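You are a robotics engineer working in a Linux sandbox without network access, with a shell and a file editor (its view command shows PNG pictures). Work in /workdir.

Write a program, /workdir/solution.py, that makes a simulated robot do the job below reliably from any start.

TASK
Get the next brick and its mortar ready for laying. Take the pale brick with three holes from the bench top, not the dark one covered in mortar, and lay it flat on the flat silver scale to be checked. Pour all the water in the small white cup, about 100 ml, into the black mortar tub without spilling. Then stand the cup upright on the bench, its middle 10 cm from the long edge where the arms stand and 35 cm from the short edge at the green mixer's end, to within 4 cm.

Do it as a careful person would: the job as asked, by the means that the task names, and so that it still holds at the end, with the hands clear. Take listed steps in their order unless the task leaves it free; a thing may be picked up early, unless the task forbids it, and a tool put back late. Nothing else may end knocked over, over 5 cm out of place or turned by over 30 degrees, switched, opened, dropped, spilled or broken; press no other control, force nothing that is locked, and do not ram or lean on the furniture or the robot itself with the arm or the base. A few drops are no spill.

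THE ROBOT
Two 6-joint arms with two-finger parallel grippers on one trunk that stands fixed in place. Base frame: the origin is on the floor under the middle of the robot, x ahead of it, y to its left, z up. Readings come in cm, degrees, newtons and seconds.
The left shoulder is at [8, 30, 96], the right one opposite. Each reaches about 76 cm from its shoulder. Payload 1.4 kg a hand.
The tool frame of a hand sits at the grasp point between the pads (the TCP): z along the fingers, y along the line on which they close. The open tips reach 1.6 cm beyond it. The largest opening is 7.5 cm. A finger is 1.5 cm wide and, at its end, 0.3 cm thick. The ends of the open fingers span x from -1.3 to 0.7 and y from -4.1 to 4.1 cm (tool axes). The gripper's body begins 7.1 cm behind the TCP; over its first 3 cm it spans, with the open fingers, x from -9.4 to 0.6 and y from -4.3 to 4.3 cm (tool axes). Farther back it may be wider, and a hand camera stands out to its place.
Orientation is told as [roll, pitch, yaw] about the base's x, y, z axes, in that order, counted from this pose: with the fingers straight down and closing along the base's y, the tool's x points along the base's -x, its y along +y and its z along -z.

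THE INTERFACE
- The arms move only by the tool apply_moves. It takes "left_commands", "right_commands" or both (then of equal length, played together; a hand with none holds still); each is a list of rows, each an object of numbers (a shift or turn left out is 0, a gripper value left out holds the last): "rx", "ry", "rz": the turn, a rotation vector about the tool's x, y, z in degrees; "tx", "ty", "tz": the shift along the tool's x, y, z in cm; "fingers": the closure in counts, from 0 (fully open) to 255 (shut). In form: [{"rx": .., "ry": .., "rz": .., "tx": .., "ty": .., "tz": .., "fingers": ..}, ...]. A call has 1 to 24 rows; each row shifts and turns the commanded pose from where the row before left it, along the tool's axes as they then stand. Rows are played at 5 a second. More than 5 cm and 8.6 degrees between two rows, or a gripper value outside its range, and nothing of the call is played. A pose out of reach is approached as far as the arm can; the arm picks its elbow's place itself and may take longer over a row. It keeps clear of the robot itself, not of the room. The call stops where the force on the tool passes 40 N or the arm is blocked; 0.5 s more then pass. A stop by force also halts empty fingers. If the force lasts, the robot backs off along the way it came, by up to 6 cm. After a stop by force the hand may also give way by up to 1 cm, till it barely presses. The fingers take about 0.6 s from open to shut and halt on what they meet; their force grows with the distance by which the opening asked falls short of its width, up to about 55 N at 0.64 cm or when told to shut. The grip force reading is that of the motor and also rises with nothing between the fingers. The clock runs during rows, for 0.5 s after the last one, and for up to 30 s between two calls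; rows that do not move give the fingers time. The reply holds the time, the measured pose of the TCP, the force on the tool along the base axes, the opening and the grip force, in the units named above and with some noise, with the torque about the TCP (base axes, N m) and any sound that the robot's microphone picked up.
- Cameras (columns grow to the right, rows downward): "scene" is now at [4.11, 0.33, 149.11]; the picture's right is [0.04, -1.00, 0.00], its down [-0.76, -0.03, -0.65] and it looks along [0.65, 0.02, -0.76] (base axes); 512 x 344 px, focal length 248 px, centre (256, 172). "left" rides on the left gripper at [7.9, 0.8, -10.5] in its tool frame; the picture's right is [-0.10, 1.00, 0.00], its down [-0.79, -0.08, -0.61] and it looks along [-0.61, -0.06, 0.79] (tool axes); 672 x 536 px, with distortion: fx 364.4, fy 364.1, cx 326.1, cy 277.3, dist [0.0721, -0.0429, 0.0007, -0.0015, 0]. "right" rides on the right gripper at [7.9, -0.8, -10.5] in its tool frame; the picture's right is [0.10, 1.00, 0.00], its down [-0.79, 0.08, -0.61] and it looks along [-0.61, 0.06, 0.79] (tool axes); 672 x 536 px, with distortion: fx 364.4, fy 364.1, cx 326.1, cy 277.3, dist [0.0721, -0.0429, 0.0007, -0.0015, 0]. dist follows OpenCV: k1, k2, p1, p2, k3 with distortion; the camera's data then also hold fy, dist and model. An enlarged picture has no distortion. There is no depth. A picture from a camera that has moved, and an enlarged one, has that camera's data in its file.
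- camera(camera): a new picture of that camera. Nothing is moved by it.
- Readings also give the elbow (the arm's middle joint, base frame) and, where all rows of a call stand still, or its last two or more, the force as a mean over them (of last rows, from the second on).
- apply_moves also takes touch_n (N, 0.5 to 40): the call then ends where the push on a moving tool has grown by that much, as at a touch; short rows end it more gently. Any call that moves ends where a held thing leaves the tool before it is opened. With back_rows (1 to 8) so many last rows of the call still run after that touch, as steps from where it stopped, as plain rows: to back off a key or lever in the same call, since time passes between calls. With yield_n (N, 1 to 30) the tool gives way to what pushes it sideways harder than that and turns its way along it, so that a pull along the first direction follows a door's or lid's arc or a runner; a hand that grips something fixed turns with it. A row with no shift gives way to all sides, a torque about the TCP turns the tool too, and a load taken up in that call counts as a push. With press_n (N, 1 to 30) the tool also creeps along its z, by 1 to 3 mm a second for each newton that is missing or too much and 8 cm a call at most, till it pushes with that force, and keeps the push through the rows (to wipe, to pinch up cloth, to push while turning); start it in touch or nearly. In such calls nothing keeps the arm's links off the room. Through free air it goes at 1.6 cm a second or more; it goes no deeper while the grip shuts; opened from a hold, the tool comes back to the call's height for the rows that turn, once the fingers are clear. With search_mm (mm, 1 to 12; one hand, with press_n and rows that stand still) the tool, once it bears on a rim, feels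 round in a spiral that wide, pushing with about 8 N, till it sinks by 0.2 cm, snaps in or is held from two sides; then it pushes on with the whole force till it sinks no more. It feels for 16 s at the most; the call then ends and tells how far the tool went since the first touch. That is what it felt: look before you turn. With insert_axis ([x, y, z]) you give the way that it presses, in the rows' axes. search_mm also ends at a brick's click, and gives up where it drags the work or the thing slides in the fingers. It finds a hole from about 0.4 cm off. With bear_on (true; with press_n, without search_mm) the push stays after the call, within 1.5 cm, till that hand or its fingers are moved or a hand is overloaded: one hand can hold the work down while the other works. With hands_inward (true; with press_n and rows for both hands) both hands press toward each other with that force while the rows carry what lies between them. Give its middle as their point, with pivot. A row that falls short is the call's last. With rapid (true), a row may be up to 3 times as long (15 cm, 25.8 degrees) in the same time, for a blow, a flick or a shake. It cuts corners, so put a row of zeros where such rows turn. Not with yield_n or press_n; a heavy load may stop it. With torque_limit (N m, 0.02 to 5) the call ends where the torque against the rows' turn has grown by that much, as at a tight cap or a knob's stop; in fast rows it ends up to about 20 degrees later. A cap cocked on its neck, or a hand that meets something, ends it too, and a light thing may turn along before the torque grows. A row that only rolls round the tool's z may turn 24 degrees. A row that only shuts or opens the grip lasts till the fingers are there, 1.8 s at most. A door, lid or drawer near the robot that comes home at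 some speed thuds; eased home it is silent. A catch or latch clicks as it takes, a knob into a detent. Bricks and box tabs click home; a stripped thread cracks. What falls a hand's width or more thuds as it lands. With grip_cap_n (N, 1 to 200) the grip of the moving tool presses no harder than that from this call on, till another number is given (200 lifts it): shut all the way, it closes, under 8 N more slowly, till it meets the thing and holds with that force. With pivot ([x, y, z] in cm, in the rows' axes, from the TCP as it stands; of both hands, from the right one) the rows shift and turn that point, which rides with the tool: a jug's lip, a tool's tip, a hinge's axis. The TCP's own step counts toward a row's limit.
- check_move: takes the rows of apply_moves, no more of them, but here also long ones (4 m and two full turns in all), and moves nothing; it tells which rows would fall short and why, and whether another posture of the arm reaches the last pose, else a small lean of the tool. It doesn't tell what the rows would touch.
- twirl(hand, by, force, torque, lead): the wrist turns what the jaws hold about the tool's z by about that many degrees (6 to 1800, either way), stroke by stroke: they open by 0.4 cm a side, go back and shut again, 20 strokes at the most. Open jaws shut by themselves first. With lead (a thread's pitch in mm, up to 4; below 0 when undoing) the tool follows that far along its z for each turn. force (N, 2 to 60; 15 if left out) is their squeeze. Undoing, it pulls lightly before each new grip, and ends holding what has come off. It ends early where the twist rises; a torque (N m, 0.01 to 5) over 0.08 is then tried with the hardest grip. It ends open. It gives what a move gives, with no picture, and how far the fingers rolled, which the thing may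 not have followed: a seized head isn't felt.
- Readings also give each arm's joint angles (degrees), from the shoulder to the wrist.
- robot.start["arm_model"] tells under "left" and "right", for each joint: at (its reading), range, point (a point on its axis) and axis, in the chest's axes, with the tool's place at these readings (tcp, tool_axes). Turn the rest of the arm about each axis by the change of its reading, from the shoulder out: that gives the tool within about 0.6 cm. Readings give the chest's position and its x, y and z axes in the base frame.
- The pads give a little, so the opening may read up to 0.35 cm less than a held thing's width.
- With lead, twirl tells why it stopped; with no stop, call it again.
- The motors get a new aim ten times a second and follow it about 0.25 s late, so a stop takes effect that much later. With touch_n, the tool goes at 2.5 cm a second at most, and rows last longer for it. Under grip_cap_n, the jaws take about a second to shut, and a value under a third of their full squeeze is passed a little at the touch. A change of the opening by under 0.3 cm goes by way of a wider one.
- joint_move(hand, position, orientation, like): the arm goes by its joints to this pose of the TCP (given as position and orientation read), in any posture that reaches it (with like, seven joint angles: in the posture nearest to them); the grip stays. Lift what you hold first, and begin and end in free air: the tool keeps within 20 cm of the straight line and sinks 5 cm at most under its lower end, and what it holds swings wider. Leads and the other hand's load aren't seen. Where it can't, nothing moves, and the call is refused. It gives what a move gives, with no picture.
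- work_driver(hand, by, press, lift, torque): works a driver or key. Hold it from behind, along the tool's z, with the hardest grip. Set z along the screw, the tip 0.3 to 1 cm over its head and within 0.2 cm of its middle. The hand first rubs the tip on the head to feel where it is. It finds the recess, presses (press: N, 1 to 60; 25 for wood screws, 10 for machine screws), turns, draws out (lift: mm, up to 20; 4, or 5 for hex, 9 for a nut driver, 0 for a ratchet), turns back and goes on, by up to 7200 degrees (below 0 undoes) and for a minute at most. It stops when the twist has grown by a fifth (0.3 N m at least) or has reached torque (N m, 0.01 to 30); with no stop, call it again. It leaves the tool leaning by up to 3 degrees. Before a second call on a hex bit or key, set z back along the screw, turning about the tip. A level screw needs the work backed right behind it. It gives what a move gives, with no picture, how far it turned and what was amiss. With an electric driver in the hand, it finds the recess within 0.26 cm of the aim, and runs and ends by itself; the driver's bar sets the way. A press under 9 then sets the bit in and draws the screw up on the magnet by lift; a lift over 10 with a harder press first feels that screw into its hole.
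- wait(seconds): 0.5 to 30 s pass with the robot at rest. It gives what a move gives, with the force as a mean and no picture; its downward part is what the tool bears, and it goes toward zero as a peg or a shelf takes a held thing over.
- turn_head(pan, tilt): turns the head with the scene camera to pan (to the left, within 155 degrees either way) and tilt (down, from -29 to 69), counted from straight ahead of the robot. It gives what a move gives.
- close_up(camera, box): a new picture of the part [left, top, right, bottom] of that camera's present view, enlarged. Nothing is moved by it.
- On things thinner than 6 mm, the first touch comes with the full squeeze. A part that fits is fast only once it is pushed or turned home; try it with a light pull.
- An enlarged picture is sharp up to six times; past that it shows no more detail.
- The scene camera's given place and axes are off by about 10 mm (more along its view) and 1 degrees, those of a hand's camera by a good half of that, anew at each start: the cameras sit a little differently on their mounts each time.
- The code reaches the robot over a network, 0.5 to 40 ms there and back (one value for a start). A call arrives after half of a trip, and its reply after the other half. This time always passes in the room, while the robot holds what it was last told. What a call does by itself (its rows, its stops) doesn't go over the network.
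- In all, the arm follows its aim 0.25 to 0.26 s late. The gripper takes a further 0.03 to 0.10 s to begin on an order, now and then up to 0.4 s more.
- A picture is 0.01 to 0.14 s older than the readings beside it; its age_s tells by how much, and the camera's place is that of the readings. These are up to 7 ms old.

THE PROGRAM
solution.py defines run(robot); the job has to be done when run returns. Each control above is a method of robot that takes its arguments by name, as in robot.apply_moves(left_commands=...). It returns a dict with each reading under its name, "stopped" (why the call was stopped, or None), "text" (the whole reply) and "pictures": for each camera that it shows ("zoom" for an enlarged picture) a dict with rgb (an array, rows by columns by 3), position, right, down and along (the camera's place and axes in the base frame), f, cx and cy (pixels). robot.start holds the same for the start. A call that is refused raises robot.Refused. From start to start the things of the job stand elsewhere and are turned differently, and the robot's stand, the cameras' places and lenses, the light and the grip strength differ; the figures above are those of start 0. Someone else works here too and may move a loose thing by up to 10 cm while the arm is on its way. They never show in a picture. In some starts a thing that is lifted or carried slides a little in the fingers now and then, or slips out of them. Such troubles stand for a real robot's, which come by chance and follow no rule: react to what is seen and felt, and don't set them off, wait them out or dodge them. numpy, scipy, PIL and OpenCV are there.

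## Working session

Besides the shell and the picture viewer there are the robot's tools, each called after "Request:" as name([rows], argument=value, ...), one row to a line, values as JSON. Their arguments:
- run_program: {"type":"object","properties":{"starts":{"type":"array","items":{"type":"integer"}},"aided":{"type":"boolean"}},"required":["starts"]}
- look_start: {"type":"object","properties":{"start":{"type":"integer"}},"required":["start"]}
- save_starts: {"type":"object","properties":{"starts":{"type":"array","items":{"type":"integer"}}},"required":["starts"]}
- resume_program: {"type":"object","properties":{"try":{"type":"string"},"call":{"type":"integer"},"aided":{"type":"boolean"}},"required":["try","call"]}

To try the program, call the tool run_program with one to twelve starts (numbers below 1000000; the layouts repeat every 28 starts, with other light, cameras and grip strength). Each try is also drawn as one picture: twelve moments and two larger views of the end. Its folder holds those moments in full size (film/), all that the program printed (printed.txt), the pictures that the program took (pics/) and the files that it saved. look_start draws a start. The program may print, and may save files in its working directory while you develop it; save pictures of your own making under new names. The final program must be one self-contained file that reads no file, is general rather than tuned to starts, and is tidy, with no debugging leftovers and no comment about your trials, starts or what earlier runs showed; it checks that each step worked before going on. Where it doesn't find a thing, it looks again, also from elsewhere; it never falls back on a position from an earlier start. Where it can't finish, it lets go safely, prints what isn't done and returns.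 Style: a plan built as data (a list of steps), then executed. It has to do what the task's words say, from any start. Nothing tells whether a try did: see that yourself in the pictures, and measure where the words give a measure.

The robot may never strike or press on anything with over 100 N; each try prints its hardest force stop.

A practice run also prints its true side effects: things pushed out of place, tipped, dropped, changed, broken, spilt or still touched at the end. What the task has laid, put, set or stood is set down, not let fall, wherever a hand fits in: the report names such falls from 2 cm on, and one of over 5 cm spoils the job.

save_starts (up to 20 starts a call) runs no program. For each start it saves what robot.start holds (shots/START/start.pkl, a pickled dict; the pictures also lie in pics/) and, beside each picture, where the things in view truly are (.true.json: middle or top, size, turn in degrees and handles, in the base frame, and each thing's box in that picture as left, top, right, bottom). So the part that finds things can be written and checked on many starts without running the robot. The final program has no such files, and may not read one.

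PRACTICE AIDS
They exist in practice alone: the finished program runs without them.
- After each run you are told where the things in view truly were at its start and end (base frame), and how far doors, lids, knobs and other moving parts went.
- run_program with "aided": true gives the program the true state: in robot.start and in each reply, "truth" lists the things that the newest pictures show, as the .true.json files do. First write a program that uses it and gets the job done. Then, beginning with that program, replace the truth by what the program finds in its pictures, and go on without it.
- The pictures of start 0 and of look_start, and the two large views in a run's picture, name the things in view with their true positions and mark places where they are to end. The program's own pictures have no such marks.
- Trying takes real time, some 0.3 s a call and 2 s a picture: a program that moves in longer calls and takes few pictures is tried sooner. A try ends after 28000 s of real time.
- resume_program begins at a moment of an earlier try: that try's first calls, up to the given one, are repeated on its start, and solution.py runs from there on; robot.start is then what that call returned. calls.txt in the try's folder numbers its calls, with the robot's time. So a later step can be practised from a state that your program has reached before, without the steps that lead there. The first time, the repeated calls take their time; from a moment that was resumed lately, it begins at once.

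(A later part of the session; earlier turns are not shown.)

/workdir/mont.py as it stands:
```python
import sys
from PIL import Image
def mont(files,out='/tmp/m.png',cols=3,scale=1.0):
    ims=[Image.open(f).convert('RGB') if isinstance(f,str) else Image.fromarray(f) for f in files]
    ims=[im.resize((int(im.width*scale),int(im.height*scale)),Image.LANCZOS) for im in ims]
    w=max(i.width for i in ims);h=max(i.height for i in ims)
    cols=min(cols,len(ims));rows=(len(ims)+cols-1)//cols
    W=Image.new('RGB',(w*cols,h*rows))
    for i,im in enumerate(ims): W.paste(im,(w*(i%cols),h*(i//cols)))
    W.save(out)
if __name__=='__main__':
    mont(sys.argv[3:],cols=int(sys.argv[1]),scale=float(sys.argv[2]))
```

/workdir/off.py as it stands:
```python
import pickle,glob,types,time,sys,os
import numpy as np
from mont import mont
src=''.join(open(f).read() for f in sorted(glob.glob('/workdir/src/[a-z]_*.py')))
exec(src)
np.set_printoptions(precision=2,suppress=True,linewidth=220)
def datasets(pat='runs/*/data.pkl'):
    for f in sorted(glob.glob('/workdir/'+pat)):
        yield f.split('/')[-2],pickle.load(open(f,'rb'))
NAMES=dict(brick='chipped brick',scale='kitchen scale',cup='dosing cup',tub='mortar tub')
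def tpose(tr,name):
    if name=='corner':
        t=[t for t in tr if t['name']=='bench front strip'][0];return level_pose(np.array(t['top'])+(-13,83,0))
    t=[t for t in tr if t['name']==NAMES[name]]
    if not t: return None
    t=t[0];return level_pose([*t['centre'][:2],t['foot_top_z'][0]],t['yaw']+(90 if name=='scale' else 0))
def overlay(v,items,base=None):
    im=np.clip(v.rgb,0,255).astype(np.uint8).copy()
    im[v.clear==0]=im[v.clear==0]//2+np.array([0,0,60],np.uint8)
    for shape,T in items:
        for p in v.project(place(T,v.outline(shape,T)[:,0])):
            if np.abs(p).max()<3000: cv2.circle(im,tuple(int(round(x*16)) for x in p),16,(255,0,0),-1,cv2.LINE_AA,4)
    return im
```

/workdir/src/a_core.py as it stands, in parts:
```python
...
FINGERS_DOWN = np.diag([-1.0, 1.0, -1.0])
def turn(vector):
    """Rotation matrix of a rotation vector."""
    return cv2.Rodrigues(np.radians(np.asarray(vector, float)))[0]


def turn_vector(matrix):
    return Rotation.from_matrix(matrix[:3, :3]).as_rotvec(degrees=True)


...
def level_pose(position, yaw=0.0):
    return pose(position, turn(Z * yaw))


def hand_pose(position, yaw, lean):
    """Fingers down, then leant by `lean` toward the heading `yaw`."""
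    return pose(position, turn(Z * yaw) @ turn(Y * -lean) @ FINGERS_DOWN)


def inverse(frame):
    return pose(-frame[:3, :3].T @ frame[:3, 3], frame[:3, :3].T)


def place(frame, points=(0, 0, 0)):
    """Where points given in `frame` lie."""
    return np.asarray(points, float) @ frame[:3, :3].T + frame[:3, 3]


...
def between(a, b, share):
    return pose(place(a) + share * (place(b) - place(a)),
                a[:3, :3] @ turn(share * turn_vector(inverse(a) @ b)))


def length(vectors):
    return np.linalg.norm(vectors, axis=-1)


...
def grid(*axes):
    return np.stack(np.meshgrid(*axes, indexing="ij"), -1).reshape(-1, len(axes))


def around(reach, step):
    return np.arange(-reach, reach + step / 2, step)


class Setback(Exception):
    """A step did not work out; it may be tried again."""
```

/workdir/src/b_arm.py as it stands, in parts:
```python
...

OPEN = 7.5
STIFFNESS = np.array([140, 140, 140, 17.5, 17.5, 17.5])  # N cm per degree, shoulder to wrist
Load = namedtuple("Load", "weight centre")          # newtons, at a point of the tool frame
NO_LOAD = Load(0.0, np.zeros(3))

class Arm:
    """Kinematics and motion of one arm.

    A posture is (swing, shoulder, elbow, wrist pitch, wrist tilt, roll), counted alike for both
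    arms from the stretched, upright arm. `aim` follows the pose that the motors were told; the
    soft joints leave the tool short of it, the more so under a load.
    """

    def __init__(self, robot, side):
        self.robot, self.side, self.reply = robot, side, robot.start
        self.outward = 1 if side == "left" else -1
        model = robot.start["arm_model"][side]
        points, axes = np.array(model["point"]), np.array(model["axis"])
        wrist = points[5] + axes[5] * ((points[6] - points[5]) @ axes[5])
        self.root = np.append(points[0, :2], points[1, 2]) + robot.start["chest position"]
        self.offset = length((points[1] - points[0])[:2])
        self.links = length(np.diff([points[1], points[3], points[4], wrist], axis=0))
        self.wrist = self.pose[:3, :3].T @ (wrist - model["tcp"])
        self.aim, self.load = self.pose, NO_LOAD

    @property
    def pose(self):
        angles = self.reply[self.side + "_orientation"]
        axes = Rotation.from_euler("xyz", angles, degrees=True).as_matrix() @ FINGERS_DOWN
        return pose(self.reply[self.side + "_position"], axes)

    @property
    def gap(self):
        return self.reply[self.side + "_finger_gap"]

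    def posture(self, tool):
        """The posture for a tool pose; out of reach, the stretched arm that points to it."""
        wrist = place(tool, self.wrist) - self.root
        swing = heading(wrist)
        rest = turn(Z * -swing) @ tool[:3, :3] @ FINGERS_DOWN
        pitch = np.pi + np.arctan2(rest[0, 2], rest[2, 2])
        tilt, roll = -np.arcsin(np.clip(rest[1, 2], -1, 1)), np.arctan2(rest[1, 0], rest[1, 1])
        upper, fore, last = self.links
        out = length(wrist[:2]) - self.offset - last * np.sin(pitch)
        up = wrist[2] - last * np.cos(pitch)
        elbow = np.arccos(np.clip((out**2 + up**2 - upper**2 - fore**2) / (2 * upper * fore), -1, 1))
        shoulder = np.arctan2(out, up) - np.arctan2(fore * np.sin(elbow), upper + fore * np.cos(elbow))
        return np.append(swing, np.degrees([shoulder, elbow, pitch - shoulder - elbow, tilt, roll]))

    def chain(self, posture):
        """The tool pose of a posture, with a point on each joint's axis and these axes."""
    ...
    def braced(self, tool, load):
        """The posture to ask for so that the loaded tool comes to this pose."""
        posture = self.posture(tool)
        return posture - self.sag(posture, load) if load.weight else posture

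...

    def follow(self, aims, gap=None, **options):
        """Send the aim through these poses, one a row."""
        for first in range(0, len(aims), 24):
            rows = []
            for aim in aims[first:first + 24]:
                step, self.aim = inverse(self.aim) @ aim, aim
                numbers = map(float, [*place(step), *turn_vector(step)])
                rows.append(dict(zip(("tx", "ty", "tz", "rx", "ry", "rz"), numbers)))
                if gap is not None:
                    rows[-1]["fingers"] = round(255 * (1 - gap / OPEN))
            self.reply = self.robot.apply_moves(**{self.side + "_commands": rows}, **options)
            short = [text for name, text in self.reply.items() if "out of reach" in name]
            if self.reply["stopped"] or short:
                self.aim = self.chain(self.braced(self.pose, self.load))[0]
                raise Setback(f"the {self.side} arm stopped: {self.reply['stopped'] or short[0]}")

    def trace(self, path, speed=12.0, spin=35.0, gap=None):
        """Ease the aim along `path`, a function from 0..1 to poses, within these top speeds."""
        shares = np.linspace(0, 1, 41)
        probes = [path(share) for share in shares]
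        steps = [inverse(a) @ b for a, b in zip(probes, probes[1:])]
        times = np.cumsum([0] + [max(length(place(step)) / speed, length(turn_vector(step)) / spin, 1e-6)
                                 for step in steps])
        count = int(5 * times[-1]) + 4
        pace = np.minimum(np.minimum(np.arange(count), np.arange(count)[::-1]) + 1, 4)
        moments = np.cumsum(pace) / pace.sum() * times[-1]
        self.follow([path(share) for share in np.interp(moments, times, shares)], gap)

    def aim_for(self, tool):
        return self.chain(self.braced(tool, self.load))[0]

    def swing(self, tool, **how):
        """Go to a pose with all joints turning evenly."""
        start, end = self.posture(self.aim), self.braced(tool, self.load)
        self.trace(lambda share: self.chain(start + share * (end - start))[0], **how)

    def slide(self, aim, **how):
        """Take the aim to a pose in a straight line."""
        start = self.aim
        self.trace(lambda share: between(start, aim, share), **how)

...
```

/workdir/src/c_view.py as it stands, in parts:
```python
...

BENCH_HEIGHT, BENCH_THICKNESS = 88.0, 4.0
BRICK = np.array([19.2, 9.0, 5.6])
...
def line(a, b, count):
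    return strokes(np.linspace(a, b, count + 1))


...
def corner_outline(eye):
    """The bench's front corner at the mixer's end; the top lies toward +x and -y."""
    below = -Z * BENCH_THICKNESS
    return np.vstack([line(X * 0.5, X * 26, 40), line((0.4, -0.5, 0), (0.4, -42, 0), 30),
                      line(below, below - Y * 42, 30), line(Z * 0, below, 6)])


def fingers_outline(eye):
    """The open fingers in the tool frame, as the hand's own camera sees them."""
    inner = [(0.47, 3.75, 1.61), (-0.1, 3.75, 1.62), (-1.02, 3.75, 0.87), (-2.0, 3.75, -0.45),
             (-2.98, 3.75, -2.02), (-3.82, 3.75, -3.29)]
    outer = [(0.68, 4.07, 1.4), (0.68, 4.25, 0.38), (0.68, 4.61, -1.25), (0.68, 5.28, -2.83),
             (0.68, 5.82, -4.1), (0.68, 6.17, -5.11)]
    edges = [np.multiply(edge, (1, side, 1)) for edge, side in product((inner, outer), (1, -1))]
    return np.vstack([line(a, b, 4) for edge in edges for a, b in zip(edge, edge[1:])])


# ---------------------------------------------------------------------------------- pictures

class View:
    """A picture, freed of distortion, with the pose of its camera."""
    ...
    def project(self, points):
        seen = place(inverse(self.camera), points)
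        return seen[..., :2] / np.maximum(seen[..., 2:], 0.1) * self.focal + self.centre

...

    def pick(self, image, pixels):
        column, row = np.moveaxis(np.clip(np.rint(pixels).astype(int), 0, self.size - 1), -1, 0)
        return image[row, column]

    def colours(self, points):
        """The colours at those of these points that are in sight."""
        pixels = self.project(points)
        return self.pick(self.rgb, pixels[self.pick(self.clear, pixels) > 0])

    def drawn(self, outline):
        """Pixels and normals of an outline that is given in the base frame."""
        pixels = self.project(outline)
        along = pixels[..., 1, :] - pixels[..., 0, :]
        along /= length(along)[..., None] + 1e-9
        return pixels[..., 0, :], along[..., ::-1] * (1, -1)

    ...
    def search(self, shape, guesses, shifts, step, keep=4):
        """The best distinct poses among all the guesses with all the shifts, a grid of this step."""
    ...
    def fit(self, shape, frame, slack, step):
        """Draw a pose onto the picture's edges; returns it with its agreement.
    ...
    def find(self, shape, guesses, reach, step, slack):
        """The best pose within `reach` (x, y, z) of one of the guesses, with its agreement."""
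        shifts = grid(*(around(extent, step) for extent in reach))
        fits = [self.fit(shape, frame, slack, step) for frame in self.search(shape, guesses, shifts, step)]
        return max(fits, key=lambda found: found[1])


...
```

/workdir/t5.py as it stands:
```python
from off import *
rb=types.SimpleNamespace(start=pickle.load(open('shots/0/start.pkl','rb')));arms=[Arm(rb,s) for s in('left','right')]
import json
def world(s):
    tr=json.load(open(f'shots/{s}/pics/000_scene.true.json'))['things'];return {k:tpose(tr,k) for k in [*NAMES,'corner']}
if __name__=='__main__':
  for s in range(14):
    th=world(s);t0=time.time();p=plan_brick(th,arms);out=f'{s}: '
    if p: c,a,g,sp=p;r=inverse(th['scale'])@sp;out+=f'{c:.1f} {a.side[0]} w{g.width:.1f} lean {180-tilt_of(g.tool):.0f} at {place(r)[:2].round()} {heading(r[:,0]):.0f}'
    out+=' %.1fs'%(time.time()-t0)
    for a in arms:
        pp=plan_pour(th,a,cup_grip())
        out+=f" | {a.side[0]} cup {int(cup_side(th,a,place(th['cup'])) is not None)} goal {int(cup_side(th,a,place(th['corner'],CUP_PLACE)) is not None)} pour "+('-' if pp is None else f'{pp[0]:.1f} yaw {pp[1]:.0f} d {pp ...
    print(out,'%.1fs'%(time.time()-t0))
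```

```bash
cd /workdir; d=$(ls -d runs/*|tail -1); sed 's/  */ /g' $d/log.txt | sed -n '5,$p'| cut -c1-700 | grep -v '^ mv' ; ls $d/pics | tr '\n' ' '
```

```text
[{'name': 'dosing cup', 'centre': [43.6, 12.2, 92.3], 'size': [6.6, 6.4, 8.5], 'yaw': -92.0, 'tilt': 0, 'foot_top_z': [88.0, 96.5]}, {'name': 'mortar tub', 'centre': [60.0, 12.6, 92.8], 'size': [16.4, 16.0, 9.5], 'yaw': -90.0, 'tilt': 0, 'foot_top_z': [88.0, 97.5]}]
TRUE cup [43.6, 12.2, 92.3] yaw -92.0 tilt 0 z [88.0, 96.5]
 find fingers 0.88 [ 37.44 15.59 101.69] yaw 154.9 up [ 34.3 -16.3]
 find cup 0.83 [44.09 12.02 88.25] yaw -31.0 up [-2.2 0.3]
 tool in thing [-7.59 0.2 13.99] lean 39.4 roll -0.8
 find cup 0.79 [44.06 11.97 88.29] yaw -25.4 up [-2.2 -0.1]
 tool in thing [-5.71 0.14 9. ] lean 59.4 roll -0.4
 find cup 0.83 [44. 11.96 88.26] yaw -25.4 up [-2.2 -0.2]
 tool in thing [-2.84 0.01 6.85] lean 59.3 roll -0.4
 find cup 0.86 [44. 12. 88.23] yaw -25.4 up [-2.2 -0.3]
 tool in thing [-2.21 0.01 7.33] lean 60.5 roll 0.2
 find cup 0.86 [44.04 12.08 88.19] yaw -25.4 up [-2.4 -1. ]
 tool in thing [ 0.19 -0.04 5.87] lean 60.5 roll -0.7
 TRUE cup [43.1, 12.4, 93.7] yaw -92.0 tilt 2 z [89.3, 98.1]
 TRUE cup [43.1, 12.4, 96.7] yaw -92.0 tilt 2 z [92.2, 101.1]
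 TRUE cup [43.4, 12.3, 102.2] yaw -92.0 tilt 2 z [97.8, 106.7]
-37.8697058616157 -92.8697058616157
 TRUE cup [59.3, 21.7, 103.8] yaw -111.0 tilt 29 z [98.0, 109.6]
 TRUE cup [59.5, 21.8, 102.9] yaw -116.0 tilt 47 z [97.0, 108.9]
 TRUE cup [59.6, 21.2, 103.4] yaw -125.0 tilt 61 z [97.7, 109.0]
 TRUE cup [59.8, 20.5, 104.8] yaw -145.0 tilt 77 z [99.8, 109.7]
 TRUE cup [60.0, 19.4, 105.9] yaw 171.0 tilt 92 z [101.7, 110.1]
 TRUE cup [60.1, 17.8, 107.1] yaw 134.0 tilt 108 z [101.9, 112.4]
[{'name': 'dosing cup', 'centre': [60.1, 17.8, 107.1], 'size': [6.6, 6.4, 8.5], 'yaw': 134.0, 'tilt': 108, 'foot_top_z': [101.9, 112.4]}, {'name': 'mortar tub', 'centre': [60.0, 12.6, 92.8], 'size': [16.4, 16.0, 9.5], 'yaw': -90.0, 'tilt': 0, 'foot_top_z': [88.0, 97.5]}]
 TRUE cup [59.7, 21.9, 103.1] yaw -114.0 tilt 29 z [97.3, 108.9]
 TRUE cup [43.7, 12.1, 103.5] yaw -98.0 tilt 3 z [99.0, 107.9]
 TRUE cup [46.9, 19.7, 103.4] yaw -87.0 tilt 3 z [98.9, 107.8]
 TRUE cup [47.2, 19.6, 94.5] yaw -87.0 tilt 3 z [90.0, 99.0]
 TRUE cup [47.3, 19.6, 93.5] yaw -86.0 tilt 3 z [89.0, 98.0]
 TRUE cup [47.3, 19.6, 92.6] yaw -86.0 tilt 3 z [88.1, 97.1]
 TRUE cup [47.8, 19.5, 92.5] yaw -87.0 tilt 5 z [87.8, 97.1]
 TRUE cup [48.0, 19.4, 92.4] yaw -87.0 tilt 3 z [87.9, 96.8]
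 TRUE cup [48.1, 19.3, 92.3] yaw -87.0 tilt 0 z [88.0, 96.5]
 TRUE cup [48.1, 19.3, 92.3] yaw -87.0 tilt 0 z [88.0, 96.5]
 TRUE cup [48.1, 19.3, 92.3] yaw -87.0 tilt 0 z [88.0, 96.5]
 TRUE cup [48.1, 19.3, 92.3] yaw -87.0 tilt 0 z [88.0, 96.5]
 find cup 0.91 [47.61 18.46 87.86] yaw 0.0 up [0. 0.]
000_left.json 000_left.png 000_right.json 000_right.png 000_scene.json 000_scene.png 008_left.json 008_left.png 010_left.json 010_left.png 013_left.json 013_left.png 015_left.json 015_left.png 020_left.json 020_left.png 025_left.json 025_left.png 030_zoom.json 030_zoom.png 031_left.json 031_left.png 034_zoom.json 034_zoom.png 035_left.json 035_left.png 037_zoom.json 037_zoom.png 038_left.json 038_left.png 041_zoom.json 041_zoom.png 042_left.json 042_left.png 044_zoom.json 044_zoom.png 045_left.json 045_left.png 049_left.json 049_left.png 063_zoom.json 063_zoom.png 
```

```bash
cd /workdir; d=$(ls -d runs/*|tail -1)/pics; python3 mont.py 4 0.55 $d/030_zoom.png $d/034_zoom.png $d/037_zoom.png $d/041_zoom.png $d/025_left.png $d/035_left.png $d/038_left.png $d/042_left.png $d/045_left.png $d/049_left.png $d/044_zoom.png $d/063_zoom.png
```

```text
(no output)
```

View /tmp/m.png

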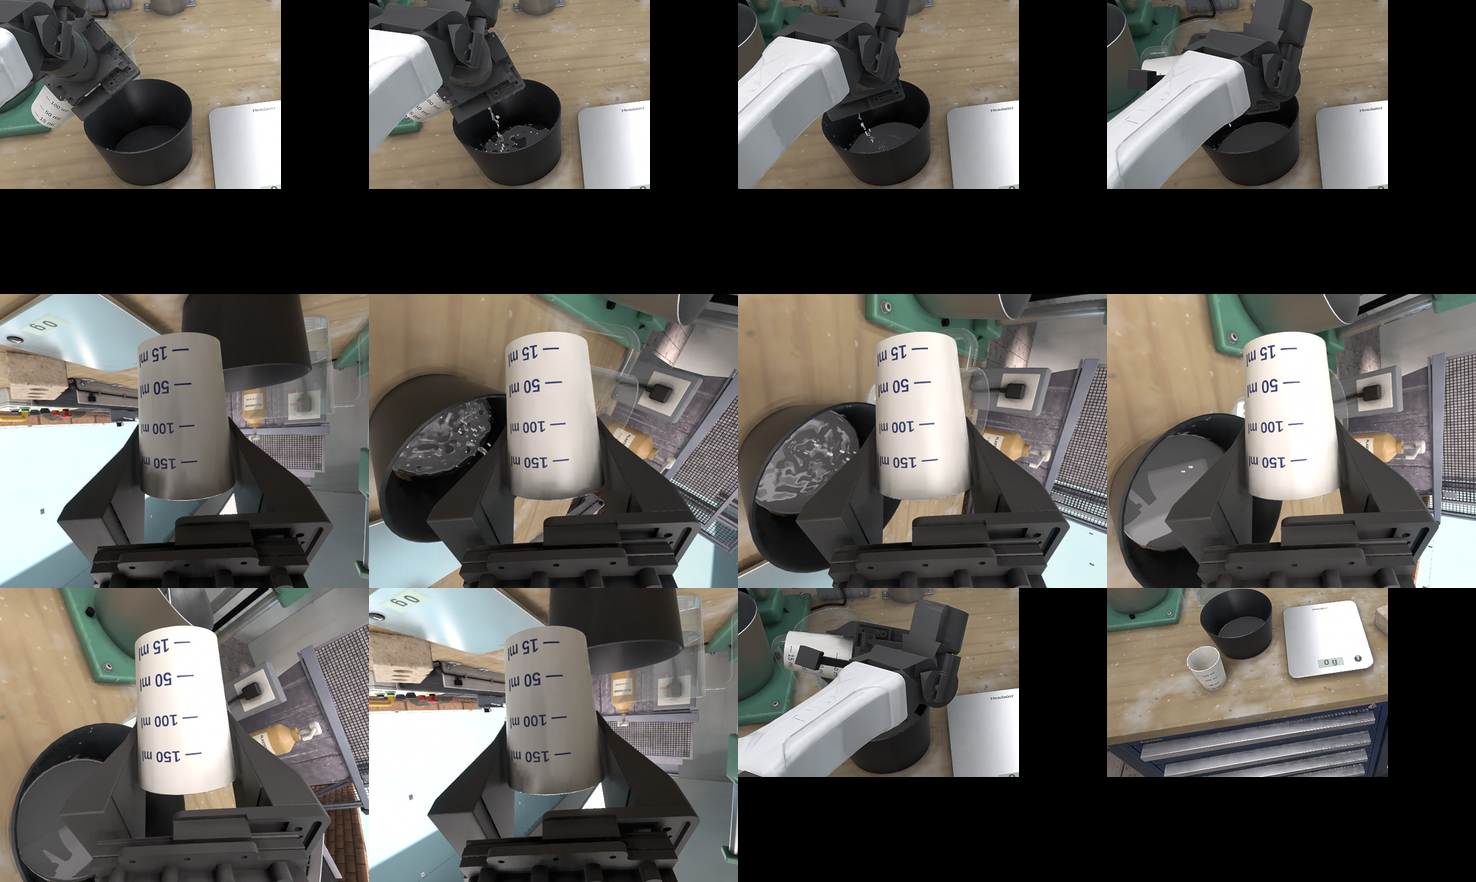

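```bash
cd /workdir; rm src/core0.py; cp -r src src_v1
python3 - <<'E'
import re
p='src/b_arm.py';s=open(p).read()
a=s.index('class Arm:');b=s.index('    def posture(self')
s=s[:a]+'''class Arm:
    """Kinematics and motion of one arm.

    A posture is (swing, shoulder, elbow, wrist pitch, wrist tilt, roll), counted alike for both
    arms from the stretched, upright arm. `aim` follows the pose that the motors were told; the
    soft joints leave the tool short of it, the more so under a load. `zero` is how far the true
    posture lies from the one that is read, as the hand's camera has shown it.
    """

    def __init__(self, robot, side):
        self.robot, self.side, self.reply = robot, side, robot.start
        self.outward = 1 if side == "left" else -1
        model = robot.start["arm_model"][side]
        points, axes = np.array(model["point"]), np.array(model["axis"])
        wrist = points[5] + axes[5] * ((points[6] - points[5]) @ axes[5])
        self.root = np.append(points[0, :2], points[1, 2]) + robot.start["chest position"]
        self.offset = length((points[1] - points[0])[:2])
        self.links = length(np.diff([points[1], points[3], points[4], wrist], axis=0))
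        self.wrist = self.reading[:3, :3].T @ (wrist - model["tcp"])
        self.aim, self.load, self.zero = self.reading, NO_LOAD, np.zeros(6)

    @property
    def reading(self):
        angles = self.reply[self.side + "_orientation"]
        axes = Rotation.from_euler("xyz", angles, degrees=True).as_matrix() @ FINGERS_DOWN
        return pose(self.reply[self.side + "_position"], axes)

    @property
    def pose(self):
        return self.chain(self.posture(self.reading) + self.zero)[0]

    @property
    def gap(self):
        return self.reply[self.side + "_finger_gap"]

'''+s[b:]
a=s.index('    def follow(self')
s=s[:a]+'''    def follow(self, aims, gap=None, **options):
        """Send the aim through these poses, one a row."""
        for first in range(0, len(aims), 24):
            batch, rows = aims[first:first + 24], []
            for before, after in zip([self.aim] + batch, batch):
                step = inverse(before) @ after
                numbers = map(float, [*place(step), *turn_vector(step)])
                rows.append(dict(zip(("tx", "ty", "tz", "rx", "ry", "rz"), numbers)))
                if gap is not None:
                    rows[-1]["fingers"] = round(255 * (1 - gap / OPEN))
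            self.reply = self.robot.apply_moves(**{self.side + "_commands": rows}, **options)
            self.aim = batch[-1]
            short = [text for name, text in self.reply.items() if "out of reach" in name]
            if self.reply["stopped"] or short:
                reason = self.reply["stopped"] or short[0]
                self.reply = self.robot.wait(seconds=0.5)
                self.load = self.load if self.gap > SHUT else NO_LOAD
                self.aim = self.chain(self.braced(self.reading, self.load))[0]
                raise Setback(f"the {self.side} arm stopped: {reason}")

    def trace(self, path, speed=12.0, spin=35.0, gap=None, keep_lead=False):
        """Ease the tool along `path`, a function from 0..1 to poses, within these top speeds.

        The aim's present lead over the path's start fades out on the way, unless it is kept.
        """
        def aim(share):
            offset = lead if keep_lead else (1 - share) * lead - share * self.zero
            return self.chain(self.braced(path(share), self.load) + offset)[0]

        lead = self.posture(self.aim) - self.braced(path(0), self.load)
        shares = np.linspace(0, 1, 25)
        probes = [aim(share) for share in shares]
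        steps = [inverse(a) @ b for a, b in zip(probes, probes[1:])]
        times = np.cumsum([0] + [max(length(place(step)) / speed, length(turn_vector(step)) / spin, 1e-6)
                                 for step in steps])
        count = int(5 * times[-1]) + 4
        pace = np.minimum(np.minimum(np.arange(count), np.arange(count)[::-1]) + 1, 4)
        moments = np.cumsum(pace) / pace.sum() * times[-1]
        self.follow([aim(share) for share in np.interp(moments, times, shares)], gap)

    def swing(self, tool, **how):
        """Go to a pose with all joints turning evenly."""
        start, end = self.posture(self.pose), self.posture(tool)
        self.trace(lambda share: self.chain(start + share * (end - start))[0], **how)

    def slide(self, tool, **how):
        """Go to a pose in a straight line."""
        start = self.pose
        self.trace(lambda share: between(start, tool, share), **how)

    def nudge(self, tool, speed=4.0, **how):
        """Move the aim by just what the tool lacks to this pose."""
        self.slide(tool, speed=speed, keep_lead=True, **how)

    def fingers(self, gap, rows=4, **options):
        self.follow([self.aim] * rows, gap, **options)

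    def rest_pose(self):
        """Swung out to the side, where it hides nothing from the head."""
        swing = 62 * self.outward
        return hand_pose(self.root + turn(Z * swing) @ (34, 0, 8), swing, 30)
'''+'\n\n'
s=s.replace("OPEN = 7.5\n","OPEN, SHUT = 7.5, 0.8\n")
open(p,'w').write(s)

p='src/c_view.py';s=open(p).read()
a=s.index('def fingers_outline');b=s.index('# ---------------------------------------------------------------------------------- pictures')
s=s[:a]+'''def finger_edges(side, gap):
    """The two edges of a finger that the hand's own camera sees, in the tool frame."""
    inner = [(0.47, 0, 1.61), (-0.1, 0, 1.62), (-1.02, 0, 0.87), (-2.0, 0, -0.45),
             (-2.98, 0, -2.02), (-3.82, 0, -3.29)]
    outer = [(0.68, 0.32, 1.4), (0.68, 0.5, 0.38), (0.68, 0.86, -1.25), (0.68, 1.53, -2.83),
             (0.68, 2.07, -4.1), (0.68, 2.42, -5.11)]
    return (np.array([inner, outer]) + Y * gap / 2) * (1, side, 1)


def fingers_outline(eye):
    edges = [*finger_edges(1, OPEN), *finger_edges(-1, OPEN)]
    return np.vstack([line(a, b, 4) for edge in edges for a, b in zip(edge, edge[1:])])


'''+s[b:]
s=s.replace('''    def pick(self, image''','''    def hide_body(self, points):
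        """Leave out of all matching what the hull of these points covers."""
        hull = cv2.convexHull(self.project(points).astype(np.int32))
        cv2.fillConvexPoly(self.clear, hull, 0)
        cv2.polylines(self.clear, [hull], True, 0, 7)

    def pick(self, image''')
a=s.index('    def colours(');b=s.index('    def drawn(')
s=s[:a]+s[b:]
open(p,'w').write(s)
E
cat t4.py | head -40; cat t6.py | head -40
```

```text
from off import *
ims=[]
for name,d in list(datasets())[1:]:
    fix={}
    for x in d['D']:
        if x['tag'] not in('fingers','brick','cup'): continue
        i=int(x['tag']=='brick');v=View(x['pic']);tool=x['poses'][i];out=name[4:]+' '+x['tag'];t0=time.time()
        if x['gaps'][i]>7:
            T,s=v.find(fingers_outline,[tool],(1.8,1.8,1.8),.25,(.6,.6,.6,.5,.5,.5));e=inverse(T)@tool
            out+=f' fing {s:.2f} {place(e)}'
            if i not in fix: fix[i]=e
        if x['tag']!='fingers':
            v.camera=tool@fix[i]@inverse(tool)@v.camera
            tt=tpose(x['truth'],x['tag']);shape=brick_outline if i else cup_outline
            if tt is None: print(out,'no truth');continue
            g=shifted(tt,np.random.normal(size=3)*(.5,.5,0))
            G=[tool@pose(axes=turn((a,b,c)))@inverse(tool)@g for a,b,c in product((-4,0,4),(-4,0,4),(-4,0,4))]
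            T,s=v.find(shape,G,(2,2,1),.5,(1,1,1,4,4,4 if i else 0))
            pt=(0,0,5.6);out+=f' | {s:.2f} err {place(T,pt)-place(tt,pt)} {turn_vector(T@inverse(tt)).round(1)} tcp {place(T@inverse(tt),place(tool))-place(tool)}'
            ims.append(overlay(v,[(shape,T)])[:380])
        print(out,'%.1fs'%(time.time()-t0))
mont(ims[:4]+ims[-4:],cols=4,scale=.7)
from t5 import *
import off
a=arms[0]
for lean in (56,62):
  off.GRIP_LEAN=lean;g=cup_grip()
  for d in (45,60,75,90):
    out=f'lean {lean} d {d}: '
    for tilt in (32,52,70,90,112):
        best=(0,0)
        for sw in around(60,10):
            for r in np.arange(80,45,-1):
                if r<=best[0]: break
                tub=level_pose((6+r,30,88))
                if a.leeway(pouring_pose(tub,sw,sw+d,tilt)@g.tool)>3: best=(r,sw);break
        out+=f' | {tilt}: r {best[0]} sw {best[1]:.0f}'
    print(out)
```

```bash
cd /workdir; cat > t8.py <<'E'
from off import *
import off,json
from PIL import Image
def load(f):
    j=json.load(open(f[:-4]+'.json'));j['rgb']=np.array(Image.open(f).convert('RGB'));return j
if __name__=='__main__':
  for name,d in list(datasets())[:2]:
    print(name,[x['tag'] for x in d['D']],d.keys())
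  print(sorted(os.listdir('runs/007_start0/pics')))
  print(open('runs/007_start0/pics/000_scene.json').read())
E
python3 t8.py; grep -n corner runs/007_start0/log.txt
```

```text
005_start28 ['wideL', 'corner', 'wide', 'tile', 'tile', 'tile', 'brick', 'brick', 'cup', 'cup'] dict_keys(['D', 'start'])
006_start29 ['wideL', 'corner', 'wide', 'tile', 'tile', 'tile', 'brick', 'brick', 'fingers', 'cup', 'cup'] dict_keys(['D', 'start'])
['000_left.json', '000_left.png', '000_right.json', '000_right.png', '000_scene.json', '000_scene.png', '007_zoom.json', '007_zoom.png', '008_zoom.json', '008_zoom.png', '011_zoom.json', '011_zoom.png', '014_zoom.json', '014_zoom.png', '016_zoom.json', '016_zoom.png', '019_zoom.json', '019_zoom.png', '020_zoom.json', '020_zoom.png', '022_zoom.json', '022_zoom.png', '025_zoom.json', '025_zoom.png', '026_zoom.json', '026_zoom.png', '027_zoom.json', '027_zoom.png', '028_zoom.json', '028_zoom.png', '031_right.json', '031_right.png', '033_right.json', '033_right.png', '038_right.json', '038_right.png', '042_right.json', '042_right.png', '046_right.json', '046_right.png', '047_zoom.json', '047_zoom.png', '055_zoom.json', '055_zoom.png', '056_zoom.json', '056_zoom.png', '057_zoom.json', '057_zoom.png', '058_zoom.json', '058_zoom.png', '059_zoom.json', '059_zoom.png', '062_left.json', '062_left.png', '064_left.json', '064_left.png', '067_left.json', '067_left.png', '069_left.json', '069_left.png', '074_left.json', '074_left.png', '077_left.json', '077_left.png']
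{"position": [4.11, 0.33, 149.11], "right": [0.0379, -0.9993, 0.0], "down": [-0.7611, -0.0289, -0.6479], "along": [0.6475, 0.0246, -0.7617], "f": 247.7, "cx": 256.0, "cy": 172.0, "age_s": 0.03}
28:  find corner 0.68 [38.34 54.92 88.  ] yaw -0.1 up [0. 0.]
29:  find corner 0.73 [37.57 54.88 88.  ] yaw -0.0 up [0. 0.]
```

```bash
cd /workdir; cat > t9.py <<'E'
from t8 import *
ims=[]
for name,d in datasets():
    x=[x for x in d['D'] if x['tag']=='corner'][0];v=View(x['pic'])
    tt=tpose(d['start']['truth'],'corner')
    G=[level_pose((38,60,88),y) for y in range(-12,13,3)]
    sh=grid(around(26,1),around(26,1),[0])
    fits=sorted([v.fit(corner_outline,f,(2,2,0,0,0,10),1) for f in v.search(corner_outline,G,sh,1,8)],key=lambda f:-f[1])
    print(name,place(tt)[:2],' '.join(f'{s:.2f}{(place(T)-place(tt))[:2].round(1)}' for T,s in fits[:5]))
    ims.append(overlay(v,[(corner_outline,fits[0][0])]))
for n in ('022','025'):
    v=View(load(f'runs/007_start0/pics/{n}_zoom.png'));T,s=v.find(corner_outline,G,(26,26,0),1,(2,2,0,0,0,10));print(s,place(T));ims.append(overlay(v,[(corner_outline,T)]))
mont(ims[-6:],cols=3,scale=1)
E
python3 t9.py
```

```text
005_start28 [37.5 55. ] 0.75[-1.4 -1.1] 0.66[-3.1 -1.1] 0.59[-0.3  3.5] 0.54[-3.2  3.4] 0.51[-23.9   2.4]
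006_start29 [32.5 55. ] 0.74[-0.6 -0.6] 0.73[-0.6 -0.6] 0.55[-0.5  3.2] 0.54[-18.9   3.3] 0.52[-14.2   3.1]
006_start30 [37.5 50. ] 0.76[ 0.7 -1.4] 0.75[ 0.7 -1.5] 0.75[ 0.7 -1.4] 0.57[1.3 5.2] 0.56[-19.5   5. ]
006_start31 [37.5 50. ] 0.76[ 1.9 -2. ] 0.76[ 1.9 -2. ] 0.63[ 0. -2.] 0.52[3.2 5.4] 0.52[ 3.  15.5]
006_start33 [32.5 55. ] 0.70[-0.6  0.4] 0.69[0.2 0.4] 0.61[-2.1  0.4] 0.57[-0.6  3.9] 0.51[-18.4   3.4]
006_start34 [37.5 75. ] 0.75[1.7 3.9] 0.61[1.8 6.3] 0.59[4.8 6.6] 0.58[4.7 6.5] 0.57[0.2 3.5]
006_start35 [37.5 55. ] 0.77[ 1.  -1.2] 0.77[ 1.1 -1.2] 0.51[2.  3.6] 0.49[3.8 1.3] 0.48[ 2.8 14.3]
006_start36 [37.5 60. ] 0.78[-0.2 -0.9] 0.78[-0.2 -0.9] 0.70[ 0.6 -0.9] 0.54[ 1.1 10.8] 0.53[2.6 1. ]
006_start37 [37.5 65. ] 0.77[-0.5  0.6] 0.77[-0.5  0.6] 0.53[ 2.3 10. ] 0.51[2.3 2.6] 0.50[0.5 9.4]
006_start38 [32.5 55. ] 0.73[-0.4 -2.4] 0.70[ 0.3 -2.3] 0.63[-1.9 -2.3] 0.55[0.7 1.7] 0.54[0.8 1.7]
006_start41 [37.5 50. ] 0.73[ 2.2 -0.7] 0.72[ 2.1 -0.7] 0.62[ 0.2 -0.8] 0.59[-20.5   5.2] 0.54[2.1 6.4]
0.7321515482042884 [37.64 53.75 88.  ]
0.22105768211046645 [45.07 47.01 88.  ]
```

View /tmp/m.png

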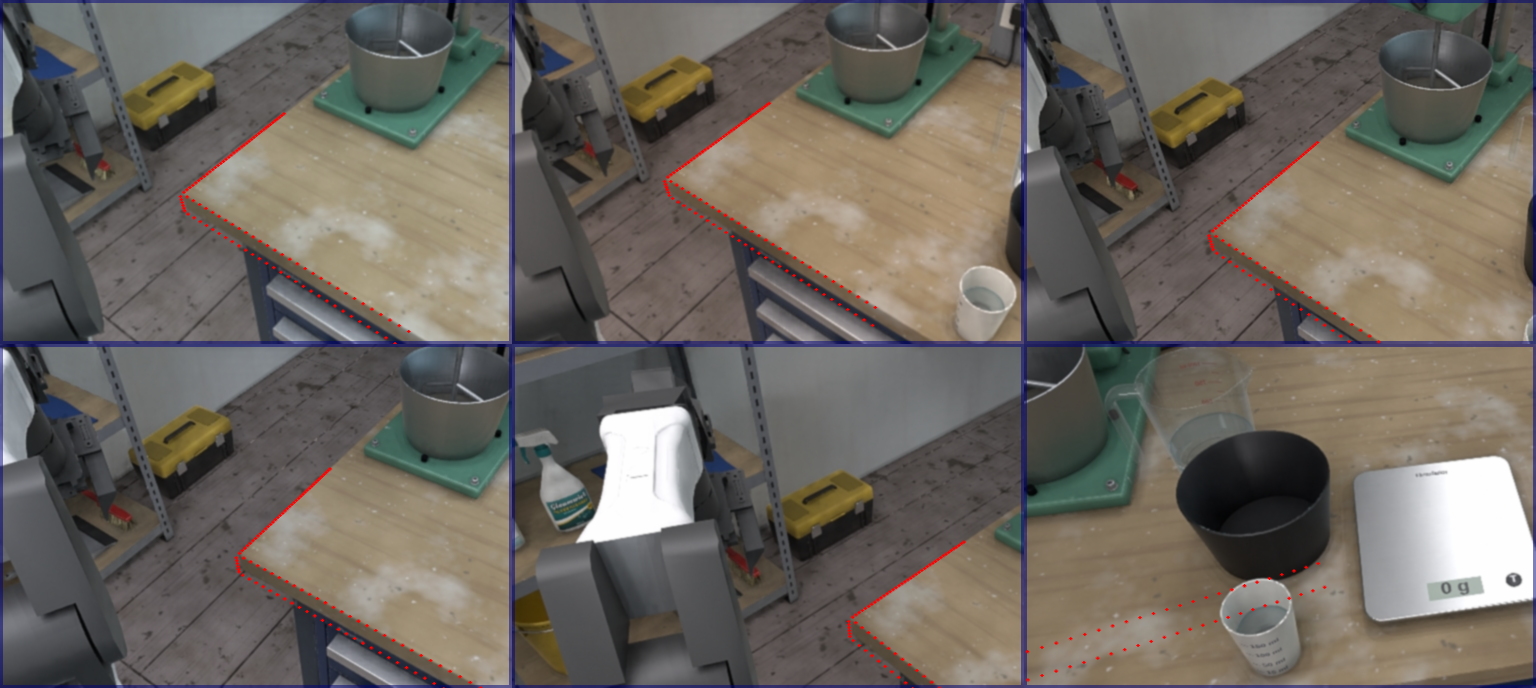

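```bash
cd /workdir; python3 - <<'E'
p='src/c_view.py';s=open(p).read()
s=s.replace("BENCH_HEIGHT, BENCH_THICKNESS = 88.0, 4.0","BENCH_HEIGHT, BENCH_THICKNESS = 88.0, 3.45")
s=s.replace('''    below = -Z * BENCH_THICKNESS
    return np.vstack([line(X * 0.5, X * 26, 40), line((0.4, -0.5, 0), (0.4, -42, 0), 30),
                      line(below, below - Y * 42, 30), line(Z * 0, below, 6)])''','''    top, below = X * 0.4, X * 0.4 - Z * BENCH_THICKNESS
    return np.vstack([line(top, X * 26, 40), line(top, top - Y * 42, 30),
                      line(below, below - Y * 42, 30), line(top, below, 6)])''')
open(p,'w').write(s)
E
python3 t9.py
```

```text
005_start28 [37.5 55. ] 0.92[-1.3 -1.1] 0.70[-1.5  3.4] 0.68[-3.1 -1.1] 0.56[-1.6 13.6] 0.52[0.2 4.1]
006_start29 [32.5 55. ] 0.90[-0.6 -0.6] 0.90[-0.6 -0.6] 0.68[-0.5  3.2] 0.61[0.3 3.4] 0.51[-14.6   3.1]
006_start30 [37.5 50. ] 0.92[ 0.8 -1.4] 0.92[ 0.8 -1.4] 0.92[ 0.8 -1.4] 0.71[0.9 5.1] 0.71[0.8 5.1]
006_start31 [37.5 50. ] 0.91[ 1.9 -2. ] 0.90[ 1.9 -2. ] 0.62[1.8 5.2] 0.61[ 0. -2.] 0.55[ 2.  15.4]
006_start33 [32.5 55. ] 0.90[-0.5  0.4] 0.90[-0.6  0.4] 0.69[-0.6  4. ] 0.69[-0.6  3.9] 0.55[-18.4   3.4]
006_start34 [37.5 75. ] 0.91[1.8 3.9] 0.91[1.8 3.9] 0.68[3.1 6.6] 0.62[4.  4.6] 0.61[4.5 6.9]
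006_start35 [37.5 55. ] 0.91[ 1.1 -1.2] 0.91[ 1.1 -1.2] 0.91[ 1.1 -1.2] 0.70[1.2 3.6] 0.57[ 1.6 14. ]
006_start36 [37.5 60. ] 0.92[-0.1 -0.9] 0.92[-0.2 -0.9] 0.64[-1.9 -0.8] 0.60[2.  0.2] 0.58[ 0.  10.5]
006_start37 [37.5 65. ] 0.91[-0.5  0.6] 0.91[-0.5  0.6] 0.90[-0.6  0.5] 0.65[-0.3  9.4] 0.55[-0.6 -6.9]
006_start38 [32.5 55. ] 0.90[-0.4 -2.4] 0.90[-0.4 -2.4] 0.67[-0.4  1.5] 0.67[-0.4  1.6] 0.48[-18.3   1.6]
006_start41 [37.5 50. ] 0.91[ 2.2 -0.7] 0.91[ 2.2 -0.7] 0.65[2.  6.5] 0.65[2.1 6.6] 0.63[ 0.2 -0.8]
0.8864067296112533 [37.67 53.75 88.  ]
0.1363480338214635 [49.73 46.11 88.  ]
```

```bash
cd /workdir; ls src; grep -n "BENCH_THICKNESS" src/c_view.py; grep -n "def " src/b_arm.py src/e_job.py | awk -F'def ' '{printf "%s ", $2}' | sed 's/([^)]*)://g' | cut -c1-900
```

```text
a_core.py
b_arm.py
c_view.py
d_plan.py
dev.py
e_job.py
5:BENCH_HEIGHT, BENCH_THICKNESS = 88.0, 3.45
85:    top, below = X * 0.4, X * 0.4 - Z * BENCH_THICKNESS
__init__ reading pose gap posture chain sag braced leeway spheres follow trace aim swing slide nudge fingers rest_pose __init__ spot sweep survey find_corner glance locate hand_view sight rest clear_view home_in take_brick lay_brick take_cup pour tip stand_cup 
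```

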